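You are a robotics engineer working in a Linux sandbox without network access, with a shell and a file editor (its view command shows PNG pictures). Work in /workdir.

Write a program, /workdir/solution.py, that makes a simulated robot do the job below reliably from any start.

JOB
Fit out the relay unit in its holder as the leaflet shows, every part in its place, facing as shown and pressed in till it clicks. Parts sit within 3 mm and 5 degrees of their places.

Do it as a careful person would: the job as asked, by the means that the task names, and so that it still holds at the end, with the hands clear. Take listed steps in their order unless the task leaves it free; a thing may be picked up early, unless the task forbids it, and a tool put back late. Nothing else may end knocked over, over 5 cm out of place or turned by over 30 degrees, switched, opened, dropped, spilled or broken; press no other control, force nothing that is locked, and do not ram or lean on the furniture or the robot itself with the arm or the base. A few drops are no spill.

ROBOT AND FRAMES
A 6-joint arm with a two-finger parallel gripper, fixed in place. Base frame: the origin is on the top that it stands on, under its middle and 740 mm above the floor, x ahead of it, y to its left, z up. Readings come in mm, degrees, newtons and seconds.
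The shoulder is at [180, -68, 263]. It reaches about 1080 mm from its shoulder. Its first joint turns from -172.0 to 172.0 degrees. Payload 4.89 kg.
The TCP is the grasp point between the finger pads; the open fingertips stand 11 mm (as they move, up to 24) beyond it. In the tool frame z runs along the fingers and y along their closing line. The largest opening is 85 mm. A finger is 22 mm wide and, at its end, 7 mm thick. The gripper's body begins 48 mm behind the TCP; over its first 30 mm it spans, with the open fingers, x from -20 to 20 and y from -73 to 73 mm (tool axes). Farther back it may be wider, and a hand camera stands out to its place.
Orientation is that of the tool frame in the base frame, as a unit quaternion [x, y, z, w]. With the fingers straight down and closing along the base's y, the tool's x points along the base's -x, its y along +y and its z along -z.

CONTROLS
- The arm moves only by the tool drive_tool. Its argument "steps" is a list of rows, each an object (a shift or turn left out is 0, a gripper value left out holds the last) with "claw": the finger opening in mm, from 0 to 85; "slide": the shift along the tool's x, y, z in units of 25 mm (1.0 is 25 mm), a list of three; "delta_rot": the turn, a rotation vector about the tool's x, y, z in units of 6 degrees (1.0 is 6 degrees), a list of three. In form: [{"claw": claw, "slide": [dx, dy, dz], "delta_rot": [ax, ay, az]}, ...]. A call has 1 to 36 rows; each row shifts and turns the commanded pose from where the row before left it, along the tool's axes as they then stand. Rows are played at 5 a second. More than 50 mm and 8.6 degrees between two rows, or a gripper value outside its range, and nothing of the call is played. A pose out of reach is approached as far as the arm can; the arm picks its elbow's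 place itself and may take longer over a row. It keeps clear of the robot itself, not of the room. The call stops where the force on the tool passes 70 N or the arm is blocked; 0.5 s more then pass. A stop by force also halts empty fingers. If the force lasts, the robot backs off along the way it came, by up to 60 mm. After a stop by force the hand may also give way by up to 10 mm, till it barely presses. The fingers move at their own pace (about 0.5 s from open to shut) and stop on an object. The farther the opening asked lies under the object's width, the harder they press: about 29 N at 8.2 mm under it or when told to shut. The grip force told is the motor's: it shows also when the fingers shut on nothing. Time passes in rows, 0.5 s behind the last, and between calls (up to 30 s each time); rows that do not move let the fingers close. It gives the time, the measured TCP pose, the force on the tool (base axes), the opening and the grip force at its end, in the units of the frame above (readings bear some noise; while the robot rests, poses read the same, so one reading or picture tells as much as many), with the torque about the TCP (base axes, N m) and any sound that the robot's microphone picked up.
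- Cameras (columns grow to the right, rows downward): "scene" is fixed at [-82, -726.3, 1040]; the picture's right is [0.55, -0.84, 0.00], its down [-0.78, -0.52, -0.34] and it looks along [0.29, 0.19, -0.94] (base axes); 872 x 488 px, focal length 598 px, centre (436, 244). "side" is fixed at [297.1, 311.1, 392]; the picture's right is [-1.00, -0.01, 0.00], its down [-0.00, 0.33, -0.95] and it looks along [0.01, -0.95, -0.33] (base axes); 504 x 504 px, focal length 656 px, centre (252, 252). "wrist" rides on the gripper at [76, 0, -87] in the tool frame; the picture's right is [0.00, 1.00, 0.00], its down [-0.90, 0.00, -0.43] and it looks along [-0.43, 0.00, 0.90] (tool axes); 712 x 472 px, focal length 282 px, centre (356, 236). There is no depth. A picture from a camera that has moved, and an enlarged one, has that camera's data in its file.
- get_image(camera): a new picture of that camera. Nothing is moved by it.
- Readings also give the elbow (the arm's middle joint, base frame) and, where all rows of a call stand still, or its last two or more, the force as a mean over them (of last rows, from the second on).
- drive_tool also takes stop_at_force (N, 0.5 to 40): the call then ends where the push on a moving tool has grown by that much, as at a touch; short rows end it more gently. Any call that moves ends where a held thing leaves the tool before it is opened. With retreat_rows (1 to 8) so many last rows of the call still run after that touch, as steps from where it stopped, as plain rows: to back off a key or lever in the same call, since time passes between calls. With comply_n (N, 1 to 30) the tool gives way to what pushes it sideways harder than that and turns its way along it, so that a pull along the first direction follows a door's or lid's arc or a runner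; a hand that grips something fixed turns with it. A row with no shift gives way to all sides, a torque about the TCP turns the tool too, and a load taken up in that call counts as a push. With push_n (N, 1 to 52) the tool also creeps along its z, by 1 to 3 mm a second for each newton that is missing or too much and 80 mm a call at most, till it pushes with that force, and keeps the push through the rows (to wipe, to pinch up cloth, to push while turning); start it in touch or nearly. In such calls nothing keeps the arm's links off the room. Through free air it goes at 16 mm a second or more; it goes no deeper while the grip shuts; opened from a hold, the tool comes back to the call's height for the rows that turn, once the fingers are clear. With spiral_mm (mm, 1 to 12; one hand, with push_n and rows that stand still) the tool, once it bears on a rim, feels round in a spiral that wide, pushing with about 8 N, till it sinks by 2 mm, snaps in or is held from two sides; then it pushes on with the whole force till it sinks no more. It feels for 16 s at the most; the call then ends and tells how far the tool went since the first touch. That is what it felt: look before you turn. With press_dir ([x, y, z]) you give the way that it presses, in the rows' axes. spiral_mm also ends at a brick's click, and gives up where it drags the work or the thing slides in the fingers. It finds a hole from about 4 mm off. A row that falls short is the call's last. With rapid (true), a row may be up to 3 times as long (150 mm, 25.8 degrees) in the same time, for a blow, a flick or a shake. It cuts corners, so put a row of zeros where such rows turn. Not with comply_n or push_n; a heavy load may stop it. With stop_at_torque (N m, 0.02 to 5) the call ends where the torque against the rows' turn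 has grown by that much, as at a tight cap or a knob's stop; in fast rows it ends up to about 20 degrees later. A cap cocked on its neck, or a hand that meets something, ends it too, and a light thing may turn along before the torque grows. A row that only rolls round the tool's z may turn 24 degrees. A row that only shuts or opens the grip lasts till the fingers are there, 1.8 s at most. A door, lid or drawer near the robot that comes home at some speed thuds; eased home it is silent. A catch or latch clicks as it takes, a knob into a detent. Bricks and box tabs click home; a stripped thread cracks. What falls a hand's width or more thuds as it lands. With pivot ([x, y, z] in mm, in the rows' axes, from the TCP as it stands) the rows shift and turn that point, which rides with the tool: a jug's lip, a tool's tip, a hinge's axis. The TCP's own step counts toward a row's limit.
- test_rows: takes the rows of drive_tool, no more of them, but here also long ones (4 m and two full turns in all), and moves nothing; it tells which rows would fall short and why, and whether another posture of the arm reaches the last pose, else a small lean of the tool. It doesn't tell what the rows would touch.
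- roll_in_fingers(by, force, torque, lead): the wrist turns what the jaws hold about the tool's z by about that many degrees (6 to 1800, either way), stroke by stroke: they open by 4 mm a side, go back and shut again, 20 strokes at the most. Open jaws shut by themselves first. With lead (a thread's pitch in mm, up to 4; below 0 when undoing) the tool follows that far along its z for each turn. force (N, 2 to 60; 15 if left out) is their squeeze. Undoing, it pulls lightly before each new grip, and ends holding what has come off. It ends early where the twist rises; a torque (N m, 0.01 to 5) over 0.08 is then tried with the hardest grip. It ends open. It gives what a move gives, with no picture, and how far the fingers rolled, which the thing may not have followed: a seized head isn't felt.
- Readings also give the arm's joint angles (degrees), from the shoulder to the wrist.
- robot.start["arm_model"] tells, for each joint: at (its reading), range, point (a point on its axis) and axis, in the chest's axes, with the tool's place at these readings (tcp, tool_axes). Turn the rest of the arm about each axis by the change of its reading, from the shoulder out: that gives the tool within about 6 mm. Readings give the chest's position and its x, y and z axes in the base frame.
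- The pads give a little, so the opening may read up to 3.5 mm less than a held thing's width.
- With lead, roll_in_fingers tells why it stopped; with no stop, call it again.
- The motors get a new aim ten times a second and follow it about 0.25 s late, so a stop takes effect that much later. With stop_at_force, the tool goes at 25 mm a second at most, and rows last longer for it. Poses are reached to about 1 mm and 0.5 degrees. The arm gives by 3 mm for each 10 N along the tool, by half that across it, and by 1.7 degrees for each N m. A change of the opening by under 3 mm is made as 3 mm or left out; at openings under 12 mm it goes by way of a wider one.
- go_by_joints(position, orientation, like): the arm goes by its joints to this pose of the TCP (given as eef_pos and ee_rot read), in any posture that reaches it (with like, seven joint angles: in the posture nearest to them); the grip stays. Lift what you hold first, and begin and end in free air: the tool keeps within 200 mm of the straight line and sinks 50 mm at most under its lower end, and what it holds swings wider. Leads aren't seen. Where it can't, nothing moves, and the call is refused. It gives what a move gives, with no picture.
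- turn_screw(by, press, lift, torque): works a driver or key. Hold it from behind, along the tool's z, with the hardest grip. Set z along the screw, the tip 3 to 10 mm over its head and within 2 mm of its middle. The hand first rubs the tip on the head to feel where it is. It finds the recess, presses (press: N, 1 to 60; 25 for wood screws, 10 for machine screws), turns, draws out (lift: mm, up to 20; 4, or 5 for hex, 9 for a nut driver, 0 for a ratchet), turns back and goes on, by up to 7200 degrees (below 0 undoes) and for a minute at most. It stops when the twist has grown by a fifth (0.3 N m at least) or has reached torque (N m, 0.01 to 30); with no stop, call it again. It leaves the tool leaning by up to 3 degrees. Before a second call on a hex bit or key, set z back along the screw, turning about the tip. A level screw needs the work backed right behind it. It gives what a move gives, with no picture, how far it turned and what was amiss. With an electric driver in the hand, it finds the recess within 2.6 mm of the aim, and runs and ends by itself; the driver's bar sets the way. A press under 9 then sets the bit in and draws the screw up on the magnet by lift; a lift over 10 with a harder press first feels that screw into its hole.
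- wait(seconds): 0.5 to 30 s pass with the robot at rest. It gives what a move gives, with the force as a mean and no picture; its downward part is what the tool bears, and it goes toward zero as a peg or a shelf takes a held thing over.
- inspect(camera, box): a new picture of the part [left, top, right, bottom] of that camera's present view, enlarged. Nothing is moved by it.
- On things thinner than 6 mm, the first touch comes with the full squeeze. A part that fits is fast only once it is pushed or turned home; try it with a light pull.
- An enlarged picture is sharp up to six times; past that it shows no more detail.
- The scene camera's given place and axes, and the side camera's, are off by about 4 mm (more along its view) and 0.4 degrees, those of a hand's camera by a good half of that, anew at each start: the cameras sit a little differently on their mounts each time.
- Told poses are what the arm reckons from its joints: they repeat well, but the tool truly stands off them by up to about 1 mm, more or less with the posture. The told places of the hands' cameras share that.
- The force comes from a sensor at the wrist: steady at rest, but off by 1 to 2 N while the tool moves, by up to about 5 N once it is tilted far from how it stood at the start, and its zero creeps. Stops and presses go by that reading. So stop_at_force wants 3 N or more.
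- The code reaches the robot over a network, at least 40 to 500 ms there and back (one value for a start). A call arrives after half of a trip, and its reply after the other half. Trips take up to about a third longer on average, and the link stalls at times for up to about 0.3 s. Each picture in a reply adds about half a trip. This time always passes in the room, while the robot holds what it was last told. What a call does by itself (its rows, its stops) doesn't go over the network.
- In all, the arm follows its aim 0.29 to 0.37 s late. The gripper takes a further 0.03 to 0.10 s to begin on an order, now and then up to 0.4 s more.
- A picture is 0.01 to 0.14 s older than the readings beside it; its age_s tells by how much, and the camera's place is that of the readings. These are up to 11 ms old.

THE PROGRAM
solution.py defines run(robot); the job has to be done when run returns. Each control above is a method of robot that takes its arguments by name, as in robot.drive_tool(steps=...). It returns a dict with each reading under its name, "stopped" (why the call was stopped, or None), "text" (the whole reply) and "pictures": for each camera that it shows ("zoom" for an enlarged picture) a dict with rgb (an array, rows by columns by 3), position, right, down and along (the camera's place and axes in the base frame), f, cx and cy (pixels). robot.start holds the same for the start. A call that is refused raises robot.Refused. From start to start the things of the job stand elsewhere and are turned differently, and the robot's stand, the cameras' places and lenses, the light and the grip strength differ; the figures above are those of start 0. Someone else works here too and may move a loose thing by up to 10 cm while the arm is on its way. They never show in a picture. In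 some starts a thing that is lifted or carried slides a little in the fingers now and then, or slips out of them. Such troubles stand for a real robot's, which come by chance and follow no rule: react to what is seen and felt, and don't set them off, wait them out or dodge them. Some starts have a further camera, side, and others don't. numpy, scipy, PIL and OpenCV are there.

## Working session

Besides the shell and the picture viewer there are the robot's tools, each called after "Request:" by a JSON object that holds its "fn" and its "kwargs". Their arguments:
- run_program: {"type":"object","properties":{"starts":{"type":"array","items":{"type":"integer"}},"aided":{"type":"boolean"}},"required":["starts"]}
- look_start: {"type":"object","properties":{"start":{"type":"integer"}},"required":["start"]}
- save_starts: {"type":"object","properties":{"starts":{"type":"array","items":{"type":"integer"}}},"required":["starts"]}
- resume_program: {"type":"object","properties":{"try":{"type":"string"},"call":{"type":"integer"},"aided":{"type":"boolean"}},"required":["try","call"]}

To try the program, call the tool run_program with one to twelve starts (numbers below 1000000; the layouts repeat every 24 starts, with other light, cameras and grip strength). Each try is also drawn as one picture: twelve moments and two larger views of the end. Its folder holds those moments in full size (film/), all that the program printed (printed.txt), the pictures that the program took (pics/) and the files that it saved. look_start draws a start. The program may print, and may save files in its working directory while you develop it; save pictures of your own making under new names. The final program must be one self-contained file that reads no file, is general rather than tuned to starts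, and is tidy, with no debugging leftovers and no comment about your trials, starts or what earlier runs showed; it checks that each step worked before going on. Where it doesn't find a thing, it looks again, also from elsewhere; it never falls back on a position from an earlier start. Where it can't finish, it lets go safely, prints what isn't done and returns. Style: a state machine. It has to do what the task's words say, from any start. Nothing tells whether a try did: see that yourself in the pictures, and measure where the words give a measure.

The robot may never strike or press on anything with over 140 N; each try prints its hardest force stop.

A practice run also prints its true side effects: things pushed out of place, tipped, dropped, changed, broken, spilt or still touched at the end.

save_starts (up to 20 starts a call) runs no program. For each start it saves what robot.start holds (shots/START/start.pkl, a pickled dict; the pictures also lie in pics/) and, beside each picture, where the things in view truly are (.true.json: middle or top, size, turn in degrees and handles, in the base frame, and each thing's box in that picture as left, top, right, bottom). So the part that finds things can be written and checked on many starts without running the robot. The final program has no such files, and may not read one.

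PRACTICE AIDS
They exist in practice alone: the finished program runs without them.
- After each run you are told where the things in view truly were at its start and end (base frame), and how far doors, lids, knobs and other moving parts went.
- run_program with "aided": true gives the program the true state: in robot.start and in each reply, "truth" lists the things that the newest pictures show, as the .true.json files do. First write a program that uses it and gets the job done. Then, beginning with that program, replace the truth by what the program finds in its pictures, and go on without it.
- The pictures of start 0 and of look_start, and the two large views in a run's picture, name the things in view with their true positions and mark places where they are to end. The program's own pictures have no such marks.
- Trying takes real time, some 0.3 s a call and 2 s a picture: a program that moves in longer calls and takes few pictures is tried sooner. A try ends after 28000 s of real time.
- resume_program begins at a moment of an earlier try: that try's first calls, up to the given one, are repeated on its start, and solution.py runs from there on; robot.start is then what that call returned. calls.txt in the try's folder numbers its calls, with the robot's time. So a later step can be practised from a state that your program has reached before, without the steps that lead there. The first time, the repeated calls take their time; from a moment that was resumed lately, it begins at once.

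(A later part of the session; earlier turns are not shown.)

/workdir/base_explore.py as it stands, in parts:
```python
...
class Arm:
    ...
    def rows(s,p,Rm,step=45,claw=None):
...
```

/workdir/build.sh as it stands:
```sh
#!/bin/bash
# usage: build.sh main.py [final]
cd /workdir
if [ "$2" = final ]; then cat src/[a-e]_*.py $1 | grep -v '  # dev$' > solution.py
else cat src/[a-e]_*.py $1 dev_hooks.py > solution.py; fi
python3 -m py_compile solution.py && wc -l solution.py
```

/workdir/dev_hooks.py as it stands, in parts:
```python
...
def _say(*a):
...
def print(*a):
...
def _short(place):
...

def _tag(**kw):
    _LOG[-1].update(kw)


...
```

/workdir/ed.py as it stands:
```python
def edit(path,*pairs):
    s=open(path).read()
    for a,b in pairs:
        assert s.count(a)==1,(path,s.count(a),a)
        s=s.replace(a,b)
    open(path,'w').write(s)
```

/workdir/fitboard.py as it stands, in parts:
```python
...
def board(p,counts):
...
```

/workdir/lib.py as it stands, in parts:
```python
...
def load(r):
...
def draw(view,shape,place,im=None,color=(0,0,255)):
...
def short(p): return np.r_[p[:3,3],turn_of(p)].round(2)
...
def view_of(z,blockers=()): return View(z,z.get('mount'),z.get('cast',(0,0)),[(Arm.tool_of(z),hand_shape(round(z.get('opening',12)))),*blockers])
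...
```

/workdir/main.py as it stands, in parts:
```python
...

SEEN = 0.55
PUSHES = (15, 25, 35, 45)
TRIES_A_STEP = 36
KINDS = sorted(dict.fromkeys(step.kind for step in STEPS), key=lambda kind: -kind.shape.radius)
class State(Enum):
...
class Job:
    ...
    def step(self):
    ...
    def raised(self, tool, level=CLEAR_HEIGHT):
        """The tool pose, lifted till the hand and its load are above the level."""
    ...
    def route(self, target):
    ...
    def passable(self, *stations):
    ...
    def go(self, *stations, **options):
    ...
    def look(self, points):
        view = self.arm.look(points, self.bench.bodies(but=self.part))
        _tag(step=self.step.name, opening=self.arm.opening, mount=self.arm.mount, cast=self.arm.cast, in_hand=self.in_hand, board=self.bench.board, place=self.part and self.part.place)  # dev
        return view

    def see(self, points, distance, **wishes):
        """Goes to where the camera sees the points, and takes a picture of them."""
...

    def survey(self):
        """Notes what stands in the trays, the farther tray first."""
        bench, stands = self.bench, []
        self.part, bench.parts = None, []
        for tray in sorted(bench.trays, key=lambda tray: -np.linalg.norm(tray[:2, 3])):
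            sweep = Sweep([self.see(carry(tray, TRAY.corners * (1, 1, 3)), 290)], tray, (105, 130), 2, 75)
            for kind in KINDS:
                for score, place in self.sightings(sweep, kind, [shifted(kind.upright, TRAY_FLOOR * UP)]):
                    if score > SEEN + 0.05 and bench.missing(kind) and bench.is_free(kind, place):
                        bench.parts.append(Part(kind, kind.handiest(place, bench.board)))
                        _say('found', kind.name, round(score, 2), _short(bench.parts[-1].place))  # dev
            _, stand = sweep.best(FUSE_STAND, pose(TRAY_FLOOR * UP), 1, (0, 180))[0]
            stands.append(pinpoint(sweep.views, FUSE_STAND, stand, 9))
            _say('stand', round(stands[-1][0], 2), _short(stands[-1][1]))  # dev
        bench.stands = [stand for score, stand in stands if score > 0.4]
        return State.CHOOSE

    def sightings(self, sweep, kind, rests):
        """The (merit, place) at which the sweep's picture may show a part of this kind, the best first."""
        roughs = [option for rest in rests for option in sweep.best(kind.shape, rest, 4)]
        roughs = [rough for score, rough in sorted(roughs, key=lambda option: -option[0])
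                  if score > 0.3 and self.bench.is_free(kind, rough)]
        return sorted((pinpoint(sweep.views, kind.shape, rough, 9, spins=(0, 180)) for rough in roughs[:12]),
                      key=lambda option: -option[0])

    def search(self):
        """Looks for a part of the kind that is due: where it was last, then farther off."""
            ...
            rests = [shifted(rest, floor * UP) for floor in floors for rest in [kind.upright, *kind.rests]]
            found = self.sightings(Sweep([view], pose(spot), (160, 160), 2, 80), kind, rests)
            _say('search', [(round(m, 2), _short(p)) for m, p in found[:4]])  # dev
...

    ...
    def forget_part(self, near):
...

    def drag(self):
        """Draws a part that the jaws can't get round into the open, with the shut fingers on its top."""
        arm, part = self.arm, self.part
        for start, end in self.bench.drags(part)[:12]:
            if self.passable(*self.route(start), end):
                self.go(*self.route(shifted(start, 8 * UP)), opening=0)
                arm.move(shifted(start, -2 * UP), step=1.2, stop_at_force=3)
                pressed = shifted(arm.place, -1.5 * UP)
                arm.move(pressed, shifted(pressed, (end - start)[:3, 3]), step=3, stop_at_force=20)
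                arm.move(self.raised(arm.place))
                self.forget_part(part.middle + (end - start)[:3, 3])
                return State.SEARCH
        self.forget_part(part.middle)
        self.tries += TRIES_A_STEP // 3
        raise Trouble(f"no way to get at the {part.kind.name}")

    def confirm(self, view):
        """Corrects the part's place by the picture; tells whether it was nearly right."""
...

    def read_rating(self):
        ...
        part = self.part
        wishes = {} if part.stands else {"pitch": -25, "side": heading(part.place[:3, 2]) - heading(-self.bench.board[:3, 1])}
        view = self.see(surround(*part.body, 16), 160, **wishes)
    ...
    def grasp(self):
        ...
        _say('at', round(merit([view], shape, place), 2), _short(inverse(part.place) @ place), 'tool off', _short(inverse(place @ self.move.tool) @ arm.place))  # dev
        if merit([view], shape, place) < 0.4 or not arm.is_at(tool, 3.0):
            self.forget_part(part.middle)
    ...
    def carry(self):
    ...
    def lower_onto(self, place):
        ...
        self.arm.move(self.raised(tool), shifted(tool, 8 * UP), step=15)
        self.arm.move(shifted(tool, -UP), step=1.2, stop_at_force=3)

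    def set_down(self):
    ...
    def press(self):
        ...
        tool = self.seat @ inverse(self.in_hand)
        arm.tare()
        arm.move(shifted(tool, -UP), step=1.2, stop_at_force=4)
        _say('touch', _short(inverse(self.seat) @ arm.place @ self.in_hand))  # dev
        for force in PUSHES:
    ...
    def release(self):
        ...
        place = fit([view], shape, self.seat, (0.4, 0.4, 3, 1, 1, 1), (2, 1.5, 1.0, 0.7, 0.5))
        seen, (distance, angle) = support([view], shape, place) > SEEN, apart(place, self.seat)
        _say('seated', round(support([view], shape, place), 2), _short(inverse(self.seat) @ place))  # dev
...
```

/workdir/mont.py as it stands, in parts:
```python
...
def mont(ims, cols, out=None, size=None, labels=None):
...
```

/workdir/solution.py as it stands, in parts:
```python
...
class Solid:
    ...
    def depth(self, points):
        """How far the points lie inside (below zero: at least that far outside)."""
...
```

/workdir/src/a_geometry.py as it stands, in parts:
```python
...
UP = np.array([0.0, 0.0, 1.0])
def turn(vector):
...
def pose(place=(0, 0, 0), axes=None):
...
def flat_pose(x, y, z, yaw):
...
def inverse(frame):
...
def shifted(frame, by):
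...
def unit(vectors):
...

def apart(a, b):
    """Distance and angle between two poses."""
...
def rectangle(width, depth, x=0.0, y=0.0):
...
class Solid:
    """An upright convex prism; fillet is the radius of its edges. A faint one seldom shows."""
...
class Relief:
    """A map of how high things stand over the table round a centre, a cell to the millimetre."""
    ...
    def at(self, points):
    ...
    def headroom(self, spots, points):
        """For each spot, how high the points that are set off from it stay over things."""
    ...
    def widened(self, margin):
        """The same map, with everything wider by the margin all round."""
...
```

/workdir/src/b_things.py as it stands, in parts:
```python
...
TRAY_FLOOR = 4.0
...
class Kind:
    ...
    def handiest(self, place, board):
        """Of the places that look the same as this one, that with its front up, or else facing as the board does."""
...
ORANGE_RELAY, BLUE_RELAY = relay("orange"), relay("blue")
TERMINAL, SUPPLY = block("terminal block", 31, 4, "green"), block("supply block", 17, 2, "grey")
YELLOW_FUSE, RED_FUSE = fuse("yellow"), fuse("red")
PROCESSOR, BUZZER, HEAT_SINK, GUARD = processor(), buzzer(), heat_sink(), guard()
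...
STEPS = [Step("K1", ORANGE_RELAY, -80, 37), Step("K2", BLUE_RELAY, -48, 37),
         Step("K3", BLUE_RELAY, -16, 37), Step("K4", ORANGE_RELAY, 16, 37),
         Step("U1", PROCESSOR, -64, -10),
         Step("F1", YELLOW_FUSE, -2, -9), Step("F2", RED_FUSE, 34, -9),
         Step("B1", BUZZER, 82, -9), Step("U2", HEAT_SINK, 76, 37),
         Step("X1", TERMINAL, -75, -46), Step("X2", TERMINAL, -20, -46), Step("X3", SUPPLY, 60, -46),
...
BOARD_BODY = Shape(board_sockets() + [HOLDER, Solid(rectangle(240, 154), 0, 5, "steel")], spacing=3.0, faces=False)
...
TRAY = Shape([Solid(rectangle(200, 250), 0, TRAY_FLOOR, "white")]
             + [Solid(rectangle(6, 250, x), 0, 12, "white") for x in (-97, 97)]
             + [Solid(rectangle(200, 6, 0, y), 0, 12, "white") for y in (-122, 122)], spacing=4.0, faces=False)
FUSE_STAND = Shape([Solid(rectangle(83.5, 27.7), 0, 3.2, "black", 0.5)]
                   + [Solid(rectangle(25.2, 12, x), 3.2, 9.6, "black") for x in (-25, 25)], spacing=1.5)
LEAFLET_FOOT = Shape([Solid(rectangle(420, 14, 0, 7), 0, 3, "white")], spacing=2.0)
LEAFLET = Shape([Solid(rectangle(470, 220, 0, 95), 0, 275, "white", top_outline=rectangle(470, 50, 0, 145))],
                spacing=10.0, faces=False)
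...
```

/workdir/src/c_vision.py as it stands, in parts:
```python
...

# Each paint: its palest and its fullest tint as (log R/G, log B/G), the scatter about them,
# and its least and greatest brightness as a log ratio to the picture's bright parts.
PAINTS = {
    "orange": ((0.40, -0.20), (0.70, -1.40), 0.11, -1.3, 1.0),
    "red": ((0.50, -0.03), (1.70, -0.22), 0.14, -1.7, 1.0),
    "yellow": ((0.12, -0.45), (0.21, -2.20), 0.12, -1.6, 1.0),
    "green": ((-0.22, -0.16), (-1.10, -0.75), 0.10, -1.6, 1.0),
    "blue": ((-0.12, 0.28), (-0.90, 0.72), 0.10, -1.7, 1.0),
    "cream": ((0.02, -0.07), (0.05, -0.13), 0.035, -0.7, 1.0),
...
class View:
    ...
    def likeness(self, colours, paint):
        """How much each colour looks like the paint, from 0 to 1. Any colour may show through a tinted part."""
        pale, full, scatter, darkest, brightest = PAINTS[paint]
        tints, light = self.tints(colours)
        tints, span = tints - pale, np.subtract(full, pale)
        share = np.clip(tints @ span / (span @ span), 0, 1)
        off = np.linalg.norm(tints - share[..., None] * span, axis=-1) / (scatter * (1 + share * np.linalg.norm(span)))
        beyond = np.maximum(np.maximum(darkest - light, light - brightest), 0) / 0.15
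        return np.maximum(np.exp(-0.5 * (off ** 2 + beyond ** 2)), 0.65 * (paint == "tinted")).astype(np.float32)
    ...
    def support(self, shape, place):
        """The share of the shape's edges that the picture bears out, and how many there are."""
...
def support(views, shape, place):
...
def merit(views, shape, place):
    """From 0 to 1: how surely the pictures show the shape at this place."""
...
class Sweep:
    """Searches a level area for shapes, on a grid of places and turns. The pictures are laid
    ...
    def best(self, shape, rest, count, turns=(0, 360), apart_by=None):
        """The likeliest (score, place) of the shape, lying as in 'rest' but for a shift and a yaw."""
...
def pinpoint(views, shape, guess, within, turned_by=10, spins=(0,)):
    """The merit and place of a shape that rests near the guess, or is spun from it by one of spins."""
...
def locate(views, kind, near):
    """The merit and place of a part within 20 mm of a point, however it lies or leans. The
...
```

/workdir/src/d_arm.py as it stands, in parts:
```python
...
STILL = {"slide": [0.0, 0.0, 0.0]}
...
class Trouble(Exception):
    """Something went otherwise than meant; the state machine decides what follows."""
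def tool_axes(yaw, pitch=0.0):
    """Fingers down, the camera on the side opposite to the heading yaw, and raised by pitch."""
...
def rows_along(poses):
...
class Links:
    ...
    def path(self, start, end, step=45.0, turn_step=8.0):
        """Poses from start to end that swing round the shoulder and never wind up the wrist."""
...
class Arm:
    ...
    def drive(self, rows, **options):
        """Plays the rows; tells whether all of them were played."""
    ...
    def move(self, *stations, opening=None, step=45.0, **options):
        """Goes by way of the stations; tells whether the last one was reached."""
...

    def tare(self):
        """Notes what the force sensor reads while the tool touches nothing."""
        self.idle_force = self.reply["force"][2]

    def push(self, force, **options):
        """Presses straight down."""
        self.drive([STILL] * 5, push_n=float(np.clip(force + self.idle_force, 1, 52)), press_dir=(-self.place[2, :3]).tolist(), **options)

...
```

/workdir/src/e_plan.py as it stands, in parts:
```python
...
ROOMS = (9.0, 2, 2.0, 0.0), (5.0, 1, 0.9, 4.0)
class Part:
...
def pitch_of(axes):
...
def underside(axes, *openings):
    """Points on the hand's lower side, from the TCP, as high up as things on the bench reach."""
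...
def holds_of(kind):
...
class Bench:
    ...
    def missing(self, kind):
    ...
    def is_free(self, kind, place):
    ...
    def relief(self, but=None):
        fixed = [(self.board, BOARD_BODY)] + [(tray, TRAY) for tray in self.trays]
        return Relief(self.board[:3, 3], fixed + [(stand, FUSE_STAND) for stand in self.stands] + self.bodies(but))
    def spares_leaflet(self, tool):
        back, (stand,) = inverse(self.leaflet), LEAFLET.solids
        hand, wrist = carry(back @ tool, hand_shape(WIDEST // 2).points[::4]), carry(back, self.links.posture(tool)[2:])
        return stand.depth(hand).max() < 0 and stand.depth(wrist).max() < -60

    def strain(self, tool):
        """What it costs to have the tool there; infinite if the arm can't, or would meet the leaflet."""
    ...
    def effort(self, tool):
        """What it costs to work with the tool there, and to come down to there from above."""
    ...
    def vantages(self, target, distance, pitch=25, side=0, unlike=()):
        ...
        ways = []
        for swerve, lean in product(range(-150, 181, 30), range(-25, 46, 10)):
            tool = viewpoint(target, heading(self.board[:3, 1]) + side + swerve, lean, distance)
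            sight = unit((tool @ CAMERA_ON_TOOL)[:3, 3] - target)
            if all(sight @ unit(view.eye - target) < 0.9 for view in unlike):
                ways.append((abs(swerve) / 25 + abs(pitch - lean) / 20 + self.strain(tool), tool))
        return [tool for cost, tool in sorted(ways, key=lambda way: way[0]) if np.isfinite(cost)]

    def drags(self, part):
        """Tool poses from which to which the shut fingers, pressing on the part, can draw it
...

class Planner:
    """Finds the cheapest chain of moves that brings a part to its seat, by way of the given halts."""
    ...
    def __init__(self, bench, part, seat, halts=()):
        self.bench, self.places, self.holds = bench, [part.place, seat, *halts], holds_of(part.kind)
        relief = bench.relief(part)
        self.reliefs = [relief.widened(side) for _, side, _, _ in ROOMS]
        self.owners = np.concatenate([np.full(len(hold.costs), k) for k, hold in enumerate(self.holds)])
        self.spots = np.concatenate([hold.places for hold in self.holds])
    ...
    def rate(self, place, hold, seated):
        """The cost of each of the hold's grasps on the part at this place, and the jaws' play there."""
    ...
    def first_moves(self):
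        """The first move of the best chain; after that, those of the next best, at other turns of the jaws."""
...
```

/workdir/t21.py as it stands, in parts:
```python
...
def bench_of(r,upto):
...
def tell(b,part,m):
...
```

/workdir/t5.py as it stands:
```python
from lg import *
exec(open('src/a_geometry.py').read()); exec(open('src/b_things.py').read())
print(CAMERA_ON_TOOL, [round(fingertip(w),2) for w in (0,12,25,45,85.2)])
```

View /workdir/v/a.png

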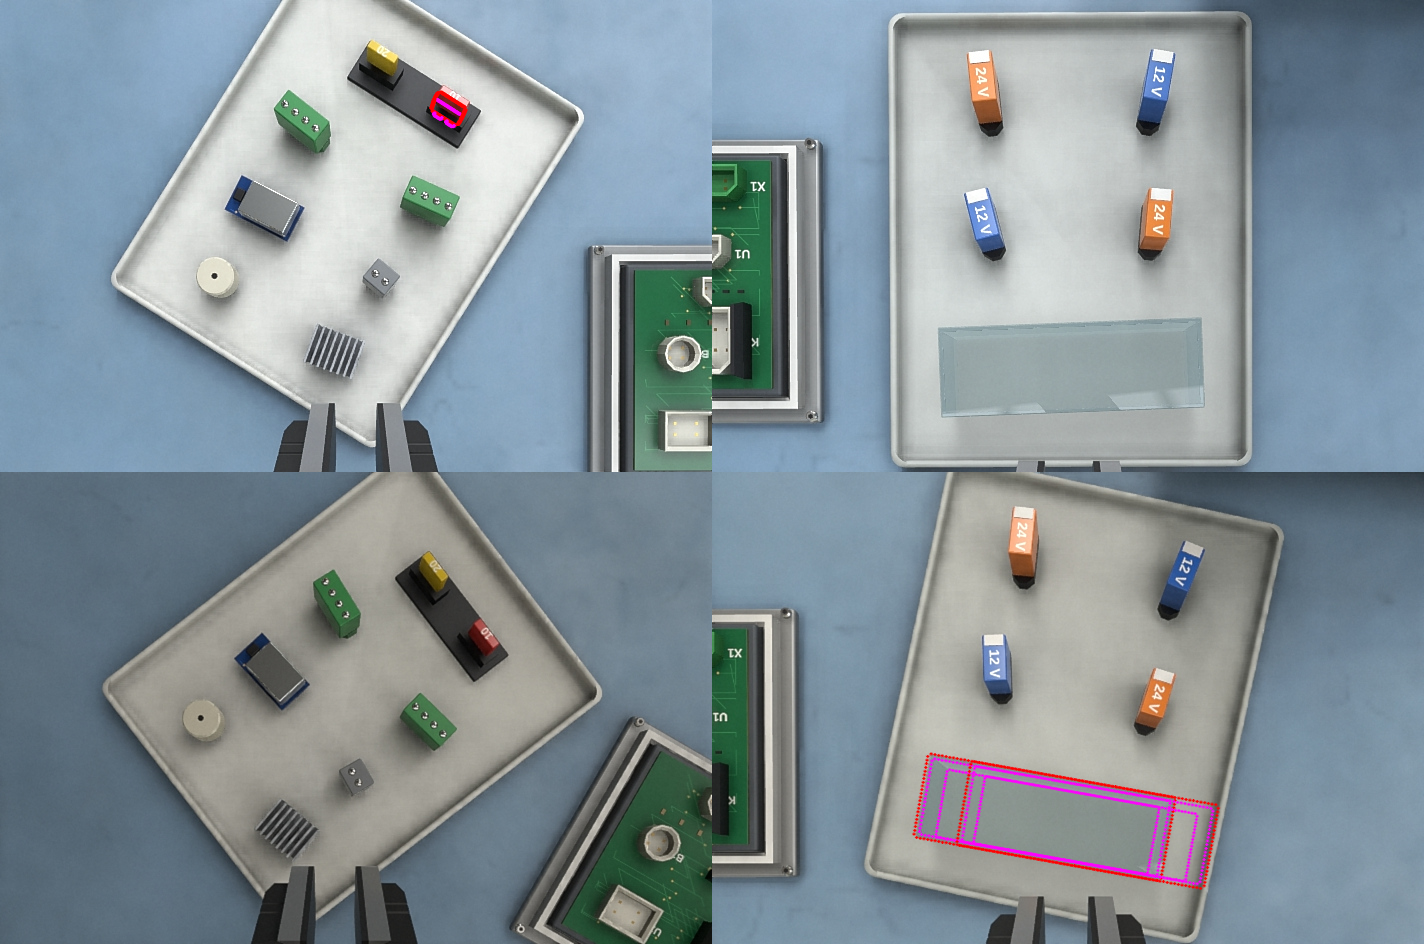

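```bash
cd /workdir && python3 - <<'EOF'
from ed import edit
edit('src/c_vision.py',
('''# Each paint: its palest and its fullest tint as (log R/G, log B/G), the scatter about them,''','''# Each paint: its tints from palest to fullest as (log R/G, log B/G), the scatter about them,'''),
('''    "orange": ((0.40, -0.20), (0.70, -1.40), 0.11, -1.3, 1.0),
    "red": ((0.50, -0.03), (1.70, -0.22), 0.14, -1.7, 1.0),
''','''    "orange": ((0.22, -0.14), (0.52, -0.45), (0.68, -1.40), 0.10, -1.3, 1.0),
    "red": ((0.35, -0.02), (1.70, -0.20), 0.14, -1.7, 1.0),
'''),
('''    "blue": ((-0.12, 0.28), (-0.90, 0.72), 0.10, -1.7, 1.0),''','''    "blue": ((-0.10, 0.21), (-0.40, 0.52), (-0.90, 0.66), 0.10, -1.7, 1.0),'''),
('''        pale, full, scatter, darkest, brightest = PAINTS[paint]
        tints, light = self.tints(colours)
        tints, span = tints - pale, np.subtract(full, pale)
        share = np.clip(tints @ span / (span @ span), 0, 1)
        off = np.linalg.norm(tints - share[..., None] * span, axis=-1) / (scatter * (1 + share * np.linalg.norm(span)))
''','''        *shades, scatter, darkest, brightest = PAINTS[paint]
        (tints, light), off = self.tints(colours), np.inf
        for pale, full in zip(shades, shades[1:]):
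            span = np.subtract(full, pale)
            nearest = pale + np.clip((tints - pale) @ span / (span @ span), 0, 1)[..., None] * span
            allowed = scatter * (1 + np.linalg.norm(nearest - shades[0], axis=-1))
            off = np.minimum(off, np.linalg.norm(tints - nearest, axis=-1) / allowed)
'''))
EOF
cat > t28.py <<'EOF'
# locate: true merits, and false merits with other kinds / elsewhere
from lib import *
import sys
K={s.name:s.kind for s in STEPS}
rng=np.random.default_rng(0)
r=sys.argv[1]; L=load(r)
for i0 in map(int,sys.argv[2:]):
    z=L[i0]; k=K[z['step']]; vs=[view_of(L[i]) for i in range(i0,i0+3)]
    m,p=locate(vs,k,z['near']); out=[f'{k.name} {m:.2f} |']
    for o in rng.permutation([TERMINAL,SUPPLY,BUZZER,HEAT_SINK,PROCESSOR,RED_FUSE,BLUE_RELAY])[:3]:
        if o is not k: out.append(f"{o.name} {locate(vs,o,z['near']+rng.normal(0,15,3)*(1,1,0))[0]:.2f}")
    print(r,i0,*out,flush=True)
EOF
(python3 t28.py 021_start1 13 24 71 96 159 196 > /tmp/a.out & (python3 t28.py 021_start2 59 78 90 95; python3 t26.py 016_start18 016_start10 016_start21) > /tmp/b.out; wait); cat /tmp/a.out /tmp/b.out
```

```text
021_start1 13 orange relay 0.70 | buzzer 0.24 processor module 0.26 heat sink 0.18
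021_start1 24 blue relay 0.81 | processor module 0.17 terminal block 0.11
021_start1 71 processor module 0.63 | heat sink 0.15 buzzer 0.13
021_start1 96 yellow fuse 0.80 | buzzer 0.19 processor module 0.19 terminal block 0.15
021_start1 159 red fuse 0.68 | supply block 0.14 terminal block 0.25
021_start1 196 buzzer 0.70 | processor module 0.22 red fuse 0.19 supply block 0.28
021_start2 59 orange relay 0.67 | buzzer 0.20 processor module 0.25 heat sink 0.11
021_start2 78 processor module 0.66 | terminal block 0.21 blue relay 0.16
021_start2 90 yellow fuse 0.86 | processor module 0.15 heat sink 0.11 buzzer 0.25
021_start2 95 yellow fuse 0.78 | red fuse 0.13 blue relay 0.19 processor module 0.13
016_start18 relay  0.76 0.39 | proces 0.84 0.42 | heat s 0.73 0.73 | orange 0.94 0.87 0.87 | blue r 0.89 0.89 0.89 | termin 0.91 0.9 0.83 | supply 0.91 0.74 | buzzer 0.71 0.7 | yellow 0.78 0.78 | red fu 0.77 0.42
016_start10 relay  0.83 0.55 | proces 0.89 0.88 | heat s 0.73 0.71 | orange 0.91 0.91 0.89 | blue r 0.91 0.91 0.86 | termin 0.87 0.86 0.76 | supply 0.74 0.71 | buzzer 0.69 0.67 | yellow 0.8 0.8 | red fu 0.74 0.74
016_start21 relay  0.77 0.6 | proces 0.83 0.38 | heat s 0.79 0.79 | orange 0.83 0.8 0.8 | blue r 0.93 0.93 0.9 | termin 0.94 0.88 0.88 | supply 0.89 0.7 | buzzer 0.8 0.78 | yellow 0.85 0.85 | red fu 0.86 0.81
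```

```bash
cd /workdir && cat > t29.py <<'EOF'
from t21 import *
def case(r,upto,place,others=True):
    b=bench_of(r,upto); st=STEPS[upto]; kind=st.kind
    b.parts=[]; part=Part(kind,kind.handiest(pose(place[:3],turn(place[3:])),b.board)); b.parts.append(part)
    b.bare_spot=b.board@pose((0,-170,0))
    halts=[b.bare_spot@flat_pose(0,0,0,yaw)@r for r in kind.rests for yaw in range(0,360,45)]
    p=Planner(b,part,b.board@st.seat,halts); print(r,kind.name,'in board',carry(inverse(b.board),part.middle),'in leaflet',carry(inverse(b.leaflet),part.middle),'grasps',np.isfinite(p.costs[0]).sum())
    m=next(p.first_moves(),None)
    if m: tell(b,part,m)
    d=b.drags(part); print('   drags',len(d), [ (round(pitch_of(s)),(e-s)[:3,3]@b.board[:3,:3]) for s,e in d[:1]])
    return b,part,p
if __name__=='__main__':
    case('021_start1',7,[397.53,-640.29,18.5,-28.01,177.56,-0.37])
    case('021_start2',5,[278.53,-627.3,22.54,-90.32,12.13,-9.84])
    case('021_start2',5,[277.45,-631.51,27.88,-108.36,19.07,-16.3])
    case('021_start1',5,[207.37,-959.73,10.,-88.93,-40.82,78.91])
    case('021_start1',5,[208.09,-955.99,6.2,-74.86,-60.01,60.4])
    case('021_start1',6,[257.19,-670.05,29.99,-67.61,73.26,65.07])
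EOF
python3 t29.py
```

```text
021_start1 buzzer in board [ 40.73 123.97   8.65] in leaflet [164.95  -8.48   9.2 ] grasps 0
   drags 0 []
021_start2 yellow fuse in board [66.54  8.17 22.47] in leaflet [  -2.1  -181.94   22.45] grasps 0
   drags 0 []
021_start2 yellow fuse in board [71.66  8.17 24.82] in leaflet [   3.02 -182.18   24.8 ] grasps 0
   drags 462 [(0, array([-28.97,  -7.78,  -0.03]))]
021_start1 yellow fuse in board [357.7  -75.5   10.01] in leaflet [ 512.64 -147.66   10.56] grasps 0
   drags 84 [(20, array([-21.21,  21.22,  -0.02]))]
021_start1 yellow fuse in board [354.33 -74.88   5.83] in leaflet [ 509.22 -147.65    6.38] grasps 0
   drags 78 [(-20, array([-25.98,  15.01,  -0.01]))]
021_start1 red fuse in board [ 60.97 -15.66  29.31] in leaflet [ 209.99 -142.19   29.86] grasps 1703
    plan 45.6 42
      pitch -2 0 w 5.4 tool [23.7  0.  12.8] open 14 14 last False goal up [ 1.  0. -0.] cam [-0.71 -0.71  0.  ]
   drags 462 [(0, array([-28.98,   7.77,   0.01]))]
```

```bash
cd /workdir && cat > t30.py <<'EOF'
from t21 import *
b=bench_of('021_start1',7); L=load('021_start1'); ims=[]
for i in (195,197,198,2):
    v=view_of(L[i]); im=draw(v,LEAFLET_FOOT,b.leaflet); draw(v,LEAFLET,b.leaflet,im,(255,0,0)); ims.append(im)
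mont(ims,2,'v/a.png',712)
print(short(b.leaflet))
EOF
python3 t30.py; grep -h -A9 '"leaflet"' shots/1/pics/*.true.json | head -0; python3 -c "
import json,glob
for s in (1,2,5):
  for f in glob.glob(f'shots/{s}/pics/*.true.json'):
    for t in json.load(open(f))['things']:
        if t['name']=='leaflet': print(s,t)
"
```

```text
[ 435.58 -479.59   -0.11    0.05   -0.09 -100.35]
2 {'name': 'leaflet', 'centre': [560.0, -600.0, 133.0], 'size': [420.0, 193.0, 265.0], 'yaw': -87.0, 'tilt': 0, 'foot_top_z': [0.0, 265.0], 'box': [140, 277, 475, 472]}
2 {'name': 'leaflet', 'centre': [560.0, -600.0, 133.0], 'size': [420.0, 193.0, 265.0], 'yaw': -87.0, 'tilt': 0, 'foot_top_z': [0.0, 265.0], 'box': [0, 230, 108, 447]}
2 {'name': 'leaflet', 'centre': [560.0, -600.0, 133.0], 'size': [420.0, 193.0, 265.0], 'yaw': -87.0, 'tilt': 0, 'foot_top_z': [0.0, 265.0], 'box': [504, 0, 792, 255]}
```

View /workdir/v/a.png

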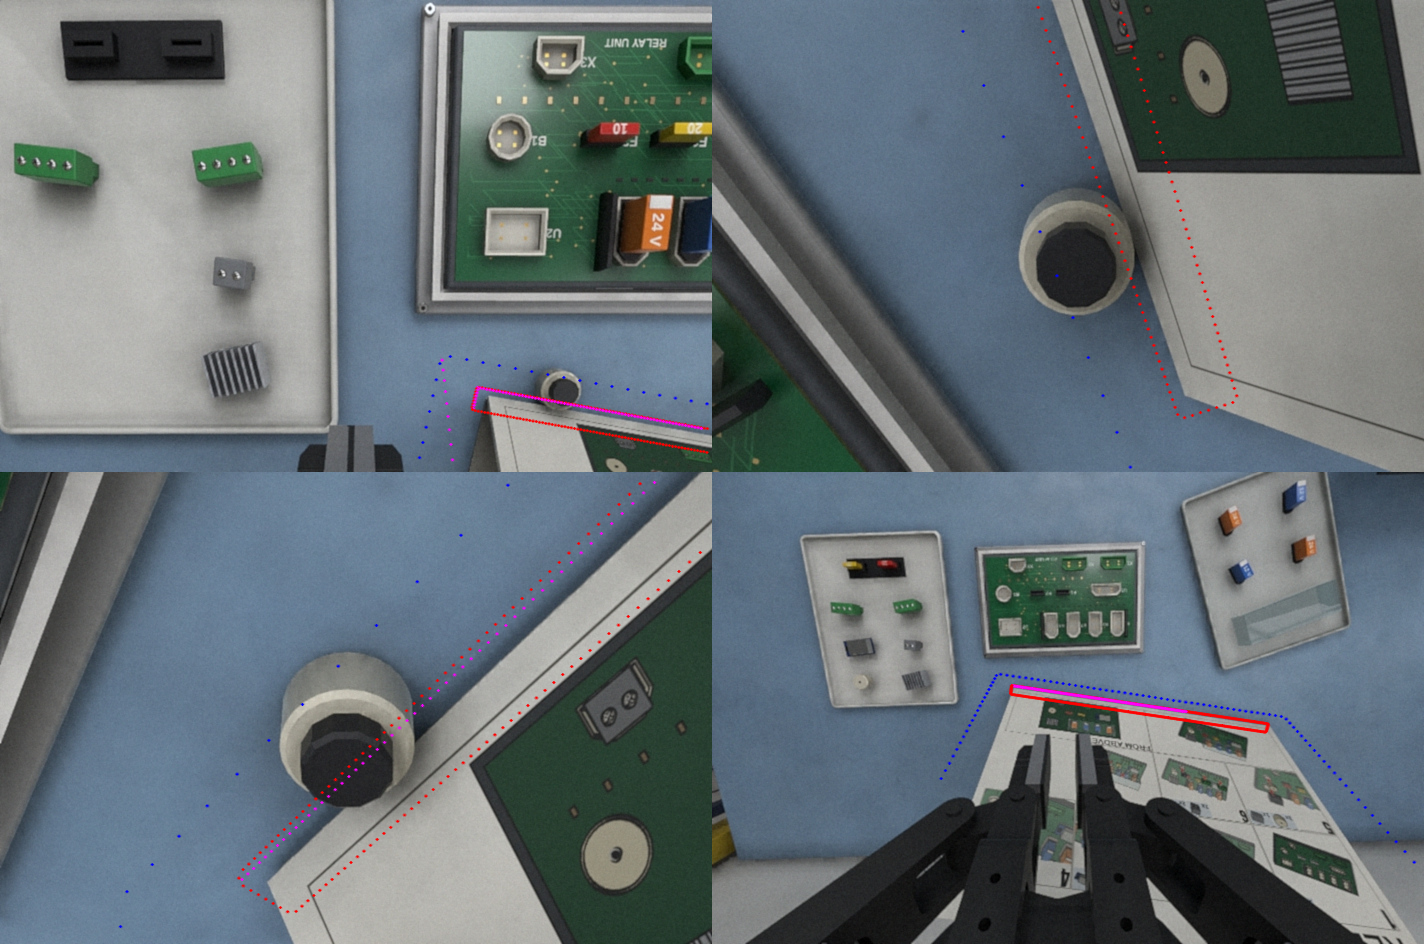

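```bash
cd /workdir && python3 - <<'EOF'
from ed import edit
s=open('src/e_plan.py').read()
a=s.index("    def drags(self, part):"); b=s.index("class Planner:")
s=s[:a].rstrip()+"\n\n\n"+s[b:]
s+='''
    def drags(self):
        """For a part that the jaws can't get round: the tool's pose with the shut fingers on the
        part, and the shift that draws it to where they can; the best first."""
        part, ways = self.part, []
        for yaw, length in product(range(0, 360, 30), (9, 18, 30)):
            way = np.outer(np.arange(3, length + 1, 3), turn((0, 0, yaw))[:, 0])
            if self.relief.headroom(way, carry(part.place, part.kind.shape.points)).min() > -2:
                cost = min((self.rate(shifted(part.place, way[-1]), hold, False)[0] + hold.costs).min() for hold in self.holds)
                ways.append((min(cost, 50) - length / 10, way))
        own = Relief(part.middle, [part.body])
        for _, way in sorted(ways, key=lambda way: way[0]):
            tools = []
            for yaw, pitch, aside in product(range(0, 360, 15), range(-30, 31, 15), (0, 1, 2)):
                points, spot = underside(tool_axes(yaw, pitch), 0), part.middle + aside * way[0]
                tip = points[points[:, 2] < points[:, 2].min() + 0.3].mean(axis=0)
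                tool = pose((*spot[:2], own.at(spot)) - tip, tool_axes(yaw, pitch))
                if self.reliefs[-1].headroom(tool[:3, 3] + np.r_[0 * way[:1], way], points).min() > 0.3:
                    tools.append((aside + self.bench.effort(tool) + self.bench.effort(shifted(tool, way[-1])), tool))
            yield from ((tool, way[-1]) for cost, tool in sorted(tools, key=lambda option: option[0])[:3] if np.isfinite(cost))
'''
open('src/e_plan.py','w').write(s)
edit('src/e_plan.py',
('''        self.bench, self.places, self.holds = bench, [part.place, seat, *halts], holds_of(part.kind)
        relief = bench.relief(part)
        self.reliefs = [relief.widened(side) for _, side, _, _ in ROOMS]
''','''        self.bench, self.part, self.places = bench, part, [part.place, seat, *halts]
        self.holds, self.relief = holds_of(part.kind), bench.relief(part)
        self.reliefs = [self.relief.widened(side) for _, side, _, _ in ROOMS]
'''),
('''        fixed = [(self.board, BOARD_BODY)] + [(tray, TRAY) for tray in self.trays]''','''        fixed = [(self.board, BOARD_BODY), (self.leaflet, LEAFLET)] + [(tray, TRAY) for tray in self.trays]'''),
('''        for swerve, lean in product(range(-150, 181, 30), range(-25, 46, 10)):''','''        for swerve, lean in product(range(-150, 181, 30), range(-45, 46, 10)):'''),
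('''            if all(sight @ unit(view.eye - target) < 0.9 for view in unlike):
                ways.append((abs(swerve) / 25 + abs(pitch - lean) / 20 + self.strain(tool), tool))
''','''            sameness = sum(max(0.0, sight @ unit(view.eye - target) - 0.88) for view in unlike)
            ways.append((abs(swerve) / 35 + abs(pitch - lean) / 15 + 60 * sameness + self.strain(tool), tool))
'''))
edit('src/b_things.py',
('''Solid(rectangle(470, 220, 0, 95), 0, 275, "white", top_outline=rectangle(470, 50, 0, 145))''','''Solid(rectangle(450, 210, 0, 101), 0, 275, "white", top_outline=rectangle(470, 50, 0, 145))'''))
edit('src/d_arm.py',
('''    def push(self, force, **options):
        """Presses straight down."""
        self.drive([STILL] * 5, push_n''','''    def push(self, force, rows=(STILL,) * 5, **options):
        """Presses straight down through the rows."""
        self.drive(list(rows), push_n'''),
('''    def tare(self):
        """Notes what the force sensor reads while the tool touches nothing."""
        self.idle_force = self.reply["force"][2]
''','''    def touch(self, target, force, step=1.2):
        """Goes gently from free air towards the target; tells whether it met something."""
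        self.idle_force = self.reply["force"][2]
        self.move(target, step=step, stop_at_force=force)
        return bool(self.reply["stopped"])
'''))
s=open('main.py').read()
a=s.index("    def drag(self):"); b=s.index("    def confirm(self")
s=s[:a]+'''    def drag(self):
        """Draws a part that the jaws can't get round into the open, with the shut fingers on its top."""
        arm, part = self.arm, self.part
        for tool, shift in islice(Planner(self.bench, part, self.seat).drags(), 20):
            if self.passable(*self.route(tool), shifted(tool, shift)):
                _say('drag', _short(tool), round(pitch_of(tool)), shift)  # dev
                self.go(*self.route(shifted(tool, 10 * UP)), opening=0)
                if arm.touch(shifted(tool, -3 * UP), 3):
                    arm.push(4, [STILL] * 2 + rows_along(arm.links.path(arm.place, shifted(arm.place, shift), 3)))
                arm.move(self.raised(arm.place))
                self.forget_part(part.middle + shift)
                return State.SEARCH
        self.forget_part(part.middle)
        self.tries += TRIES_A_STEP // 3
        raise Trouble(f"no way to get at the {part.kind.name}")

'''+s[b:]
a=s.index("    def survey(self):"); b=s.index("    def sightings(self")
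s=s[:a]+'''    def survey(self):
        """Notes what stands in the trays."""
        bench = self.bench
        self.part, bench.parts = None, []
        sweeps = [Sweep([self.see(carry(tray, TRAY.corners * (1, 1, 3)), 290)], tray, (105, 130), 2, 75)
                  for tray in sorted(bench.trays, key=lambda tray: -np.linalg.norm(tray[:2, 3]))]
        for kind in KINDS:
            for score, place in self.sightings(sweeps, kind, [shifted(kind.upright, TRAY_FLOOR * UP)]):
                if score > SURELY_SEEN and bench.missing(kind) and bench.is_free(kind, place):
                    bench.parts.append(Part(kind, kind.handiest(place, bench.board)))
                    _say('found', kind.name, round(score, 2), _short(bench.parts[-1].place))  # dev
        stands = [pinpoint(sweep.views, FUSE_STAND, sweep.best(FUSE_STAND, pose(TRAY_FLOOR * UP), 1)[0][1], 9) for sweep in sweeps]
        _say('stand', [round(score, 2) for score, _ in stands])  # dev
        bench.stands = [stand for score, stand in stands if score > SEEN]
        return State.CHOOSE

'''+s[b:]
open('main.py','w').write(s)
edit('main.py',
("SEEN = 0.55\n","SEEN, SURELY_SEEN = 0.45, 0.58\n"),
('''    def sightings(self, sweep, kind, rests):
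        """The (merit, place) at which the sweep's picture may show a part of this kind, the best first."""
        roughs = [option for rest in rests for option in sweep.best(kind.shape, rest, 4)]
        roughs = [rough for score, rough in sorted(roughs, key=lambda option: -option[0])
                  if score > 0.3 and self.bench.is_free(kind, rough)]
        return sorted((pinpoint(sweep.views, kind.shape, rough, 9, spins=(0, 180)) for rough in roughs[:12]),
                      key=lambda option: -option[0])
''','''    def sightings(self, sweeps, kind, rests):
        """The (merit, place) at which the sweeps' pictures may show a part of this kind, the best first."""
        roughs = best_first((score, rough, sweep) for sweep, rest in product(sweeps, rests)
                            for score, rough in sweep.best(kind.shape, rest, 4) if score > 0.3 and self.bench.is_free(kind, rough))
        return best_first(pinpoint(sweep.views, kind.shape, rough, 9, spins=(0, 180)) for _, rough, sweep in roughs[:12])
'''),
("self.sightings(Sweep([view], pose(spot), (160, 160), 2, 80), kind, rests)","self.sightings([Sweep([view], pose(spot), (160, 160), 2, 80)], kind, rests)"),
('''{"pitch": -25, "side"''','''{"pitch": -40, "side"'''),
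('''        self.arm.move(shifted(tool, -UP), step=1.2, stop_at_force=3)
''','''        self.arm.touch(shifted(tool, -UP), 3)
'''),
('''        arm.tare()
        arm.move(shifted(tool, -UP), step=1.2, stop_at_force=4)
''','''        arm.touch(shifted(tool, -UP), 4)
'''),
('''        arm.tare()
        arm.move(shifted(tool, -UP), step=3, stop_at_force=4)
''','''        arm.touch(shifted(tool, -UP), 4, step=3)
'''),
("support([view], shape, place) > SEEN, apart","support([view], shape, place) > SURELY_SEEN, apart"),
('''        if merit([view], shape, place) < 0.4 or''','''        if merit([view], shape, place) < 0.8 * SEEN or'''),
('''        _tag(step=self.step.name,''','''        _tag(bench=_dump(self.bench), step=self.step.name,'''))
edit('src/a_geometry.py',
('''def apart(a, b):''','''def best_first(options):
    """Tuples in the order of their first entry, a score, from the highest down."""
    return sorted(options, key=lambda option: -option[0])


def apart(a, b):'''))
edit('dev_hooks.py',
('''def _tag(**kw):''','''def _dump(b):
    return dict(board=b.board, trays=b.trays, leaflet=b.leaflet, stands=b.stands, bare=b.bare_spot, fitted=[s.name for s in b.fitted], parts=[(p.kind.name, p.place) for p in b.parts])


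def _tag(**kw):'''))
EOF
sed -i 's/d=b.drags(part); print(.*/t=time.time(); d=list(islice(p.drags(),20)); print("   drags",len(d),[(round(pitch_of(s)),e@b.board[:3,:3]) for s,e in d[:7:3]],round(time.time()-t))/' t29.py; python3 t29.py
```

```text
021_start1 buzzer in board [ 40.73 123.97   8.65] in leaflet [164.95  -8.48   9.2 ] grasps 0
   drags 0 [] 0
021_start2 yellow fuse in board [66.54  8.17 22.47] in leaflet [  -2.1  -181.94   22.45] grasps 0
   drags 15 [(0, array([-15.59,   8.99,  -0.02])), (0, array([-7.79, -4.51, -0.01])), (0, array([-7.8 ,  4.49, -0.01]))] 5
021_start2 yellow fuse in board [71.66  8.17 24.82] in leaflet [   3.02 -182.18   24.8 ] grasps 0
   drags 20 [(0, array([-14.98, -25.99,  -0.01])), (0, array([ -8.99, -15.59,  -0.01])), (0, array([-4.49, -7.8 , -0.  ]))] 7
021_start1 yellow fuse in board [357.7  -75.5   10.01] in leaflet [ 512.64 -147.66   10.56] grasps 0
   drags 20 [(-15, array([-25.98,  15.01,  -0.01])), (-15, array([-14.99,  25.98,  -0.03])), (-15, array([-15.59,   9.  ,  -0.  ]))] 5
021_start1 yellow fuse in board [354.33 -74.88   5.83] in leaflet [ 509.22 -147.65    6.38] grasps 0
   drags 20 [(-15, array([-30.  ,   0.01,   0.02])), (-15, array([-18.  ,   0.  ,   0.01])), (-15, array([-15.59,   9.  ,  -0.  ]))] 5
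021_start1 red fuse in board [ 60.97 -15.66  29.31] in leaflet [ 209.99 -142.19   29.86] grasps 1703
    plan 45.6 42
      pitch -2 0 w 5.4 tool [23.7  0.  12.8] open 14 14 last False goal up [ 1.  0. -0.] cam [-0.71 -0.71  0.  ]
   drags 20 [(0, array([-25.98, -14.99,   0.04])), (0, array([ 0.01, 30.  , -0.04])), (0, array([-30.  ,   0.01,   0.02]))] 10
```

```bash
cd /workdir && python3 - <<'EOF'
from ed import edit
edit('src/e_plan.py',
('''        back, (stand,) = inverse(self.leaflet), LEAFLET.solids
''','''        """Whether the wrist and the upper hand keep off the leaflet; the relief answers for the fingers."""
        back, (stand,) = inverse(self.leaflet), LEAFLET.solids
'''),
("stand.depth(hand).max() < 0 and","stand.depth(hand[hand[:, 2] > 40]).max() < 0 and"))
EOF
python3 t29.py | head -4; ./build.sh main.py && echo "_DROPS = [s.name for s in STEPS[5:]]; _FIRST = _DROPS[:]; _UPTO = 8" >> solution.py
```

```text
021_start1 buzzer in board [ 40.73 123.97   8.65] in leaflet [164.95  -8.48   9.2 ] grasps 174
    plan 29.8 50
      pitch -25 65 w 23.0 tool [  0.  -17.4 -10.9] open 32 32 last False goal up [ 0. -1. -0.] cam [-0.25 -0.34  0.91]
   drags 0 [] 0
1876 solution.py
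```

Request:
{"fn": "run_program", "kwargs": {"starts": [3,4], "aided": true}}

```text
start 3: the program ran to its end; ended at 1784 s after 576 calls; force stops 0; side effects: none; picture: runs/022_start3/film.png
truly, at the start (base frame, mm): power relay middle [230.0, -321.0, 18.0], turned -62.0 degrees; power relay middle [196.0, -238.0, 18.0], turned -78.0 degrees; power relay middle [295.0, -295.0, 18.0], turned -54.0 degrees; power relay middle [261.0, -212.0, 18.0], turned -73.0 degrees; blade fuse middle [153.0, -855.0, 17.0], turned -77.0 degrees; blade fuse middle [164.0, -903.0, 17.0], turned -77.0 degrees; terminal block middle [204.0, -822.0, 16.0], turned -69.0 degrees; terminal block middle [225.0, -909.0, 16.0], turned -83.0 degrees; supply block middle [258.0, -809.0, 16.0], turned -85.0 degrees; processor module middle [277.0, -892.0, 13.0], turned -72.0 degrees; heat sink middle [308.0, -797.0, 17.0], turned -65.0 degrees; buzzer middle [328.0, -880.0, 14.0], turned -77.0 degrees; relay guard middle [349.0, -224.0, 21.0], turned -66.0 degrees; relay unit middle [273.0, -550.0, 18.0], turned -90.0 degrees; relay kit tray middle [283.0, -252.0, 6.0], turned -68.0 degrees; leaflet middle [555.0, -623.0, 133.0], turned -94.0 degrees
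truly, at the end (base frame, mm): power relay middle [230.0, -321.0, 18.0], turned -62.0 degrees; power relay middle [196.0, -238.0, 18.0], turned -78.0 degrees; power relay middle [295.0, -295.0, 18.0], turned -54.0 degrees; power relay middle [261.0, -212.0, 18.0], turned -73.0 degrees; blade fuse middle [263.0, -584.0, 30.0], turned -90.0 degrees; blade fuse middle [264.0, -548.0, 30.0], turned -90.0 degrees; terminal block middle [239.0, -734.0, 8.0], turned -131.0 degrees; terminal block middle [227.0, -475.0, 33.0], turned -90.0 degrees; supply block middle [258.0, -809.0, 16.0], turned -85.0 degrees; processor module middle [277.0, -892.0, 13.0], turned -72.0 degrees; heat sink middle [309.0, -626.0, 34.0], turned 90.0 degrees; buzzer middle [263.0, -632.0, 30.0], turned 18.0 degrees; relay guard middle [349.0, -224.0, 21.0], turned -66.0 degrees; relay unit middle [273.0, -550.0, 18.0], turned -90.0 degrees; relay kit tray middle [283.0, -252.0, 6.0], turned -68.0 degrees; leaflet middle [555.0, -623.0, 133.0], turned -94.0 degrees
Trouble in CARRY: the yellow fuse slipped from the fingers
Trouble in GRASP: the grip on the yellow fuse is amiss
Trouble in CARRY: the red fuse slipped from the fingers
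Trouble in GRASP: the red fuse isn't between the fingers
Trouble in CARRY: the buzzer slipped from the fingers
Trouble in CARRY: the heat sink slipped from the fingers
Trouble in SEARCH: no heat sink is to be seen
Trouble in SEARCH: no heat sink is to be seen
Trouble in CARRY: the terminal block slipped from the fingers
Trouble in DRAG: no way to get at the terminal block
Trouble in DRAG: no way to get at the terminal block
Trouble in DRAG: no way to get at the terminal block
Not done: terminal block at X2, supply block at X3, relay guard at rails, orange relay at K1, blue relay at K2, blue relay at K3, orange relay at K4, processor module at U1

start 4: the program ran to its end; ended at 1018 s after 447 calls; force stops 0; side effects: none; picture: runs/022_start4/film.png
truly, at the start (base frame, mm): power relay middle [169.0, -339.0, 18.0], turned -70.0 degrees; power relay middle [147.0, -252.0, 18.0], turned -86.0 degrees; power relay middle [237.0, -322.0, 18.0], turned -62.0 degrees; power relay middle [215.0, -235.0, 18.0], turned -81.0 degrees; blade fuse middle [116.0, -836.0, 17.0], turned -74.0 degrees; blade fuse middle [130.0, -885.0, 17.0], turned -74.0 degrees; terminal block middle [167.0, -802.0, 16.0], turned -66.0 degrees; terminal block middle [191.0, -888.0, 16.0], turned -80.0 degrees; supply block middle [220.0, -787.0, 16.0], turned -82.0 degrees; processor module middle [243.0, -869.0, 13.0], turned -69.0 degrees; heat sink middle [270.0, -773.0, 17.0], turned -62.0 degrees; buzzer middle [293.0, -855.0, 14.0], turned -74.0 degrees; relay guard middle [301.0, -260.0, 21.0], turned -74.0 degrees; relay unit middle [273.0, -550.0, 18.0], turned -90.0 degrees; relay kit tray middle [231.0, -277.0, 6.0], turned -76.0 degrees; small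 parts tray middle [200.0, -839.0, 6.0], turned -74.0 degrees
truly, at the end (base frame, mm): power relay middle [169.0, -339.0, 18.0], turned -70.0 degrees; power relay middle [147.0, -252.0, 18.0], turned -86.0 degrees; power relay middle [237.0, -322.0, 18.0], turned -62.0 degrees; power relay middle [215.0, -235.0, 18.0], turned -81.0 degrees; blade fuse middle [264.0, -584.0, 30.0], turned -90.0 degrees; blade fuse middle [264.0, -548.0, 31.0], turned -90.0 degrees; terminal block middle [227.0, -530.0, 33.0], turned -90.0 degrees; terminal block middle [227.0, -475.0, 33.0], turned -89.0 degrees; supply block middle [227.0, -610.0, 33.0], turned -90.0 degrees; processor module middle [243.0, -869.0, 13.0], turned -69.0 degrees; heat sink middle [310.0, -626.0, 34.0], turned -90.0 degrees; buzzer middle [264.0, -632.0, 30.0], turned 78.0 degrees; relay guard middle [310.0, -518.0, 36.0], turned -90.0 degrees; relay unit middle [274.0, -550.0, 18.0], turned -90.0 degrees; relay kit tray middle [231.0, -277.0, 6.0], turned -76.0 degrees; leaflet middle [580.0, -605.0, 133.0], turned -89.0 degrees
Trouble in CARRY: the buzzer slipped from the fingers
Trouble in APPROACH: the heat sink isn't where it was
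Trouble in CARRY: the heat sink slipped from the fingers
Trouble in CARRY: the terminal block slipped from the fingers
Trouble in CARRY: the terminal block slipped from the fingers
Trouble in CARRY: the supply block slipped from the fingers
Trouble in CARRY: the relay guard slipped from the fingers
```

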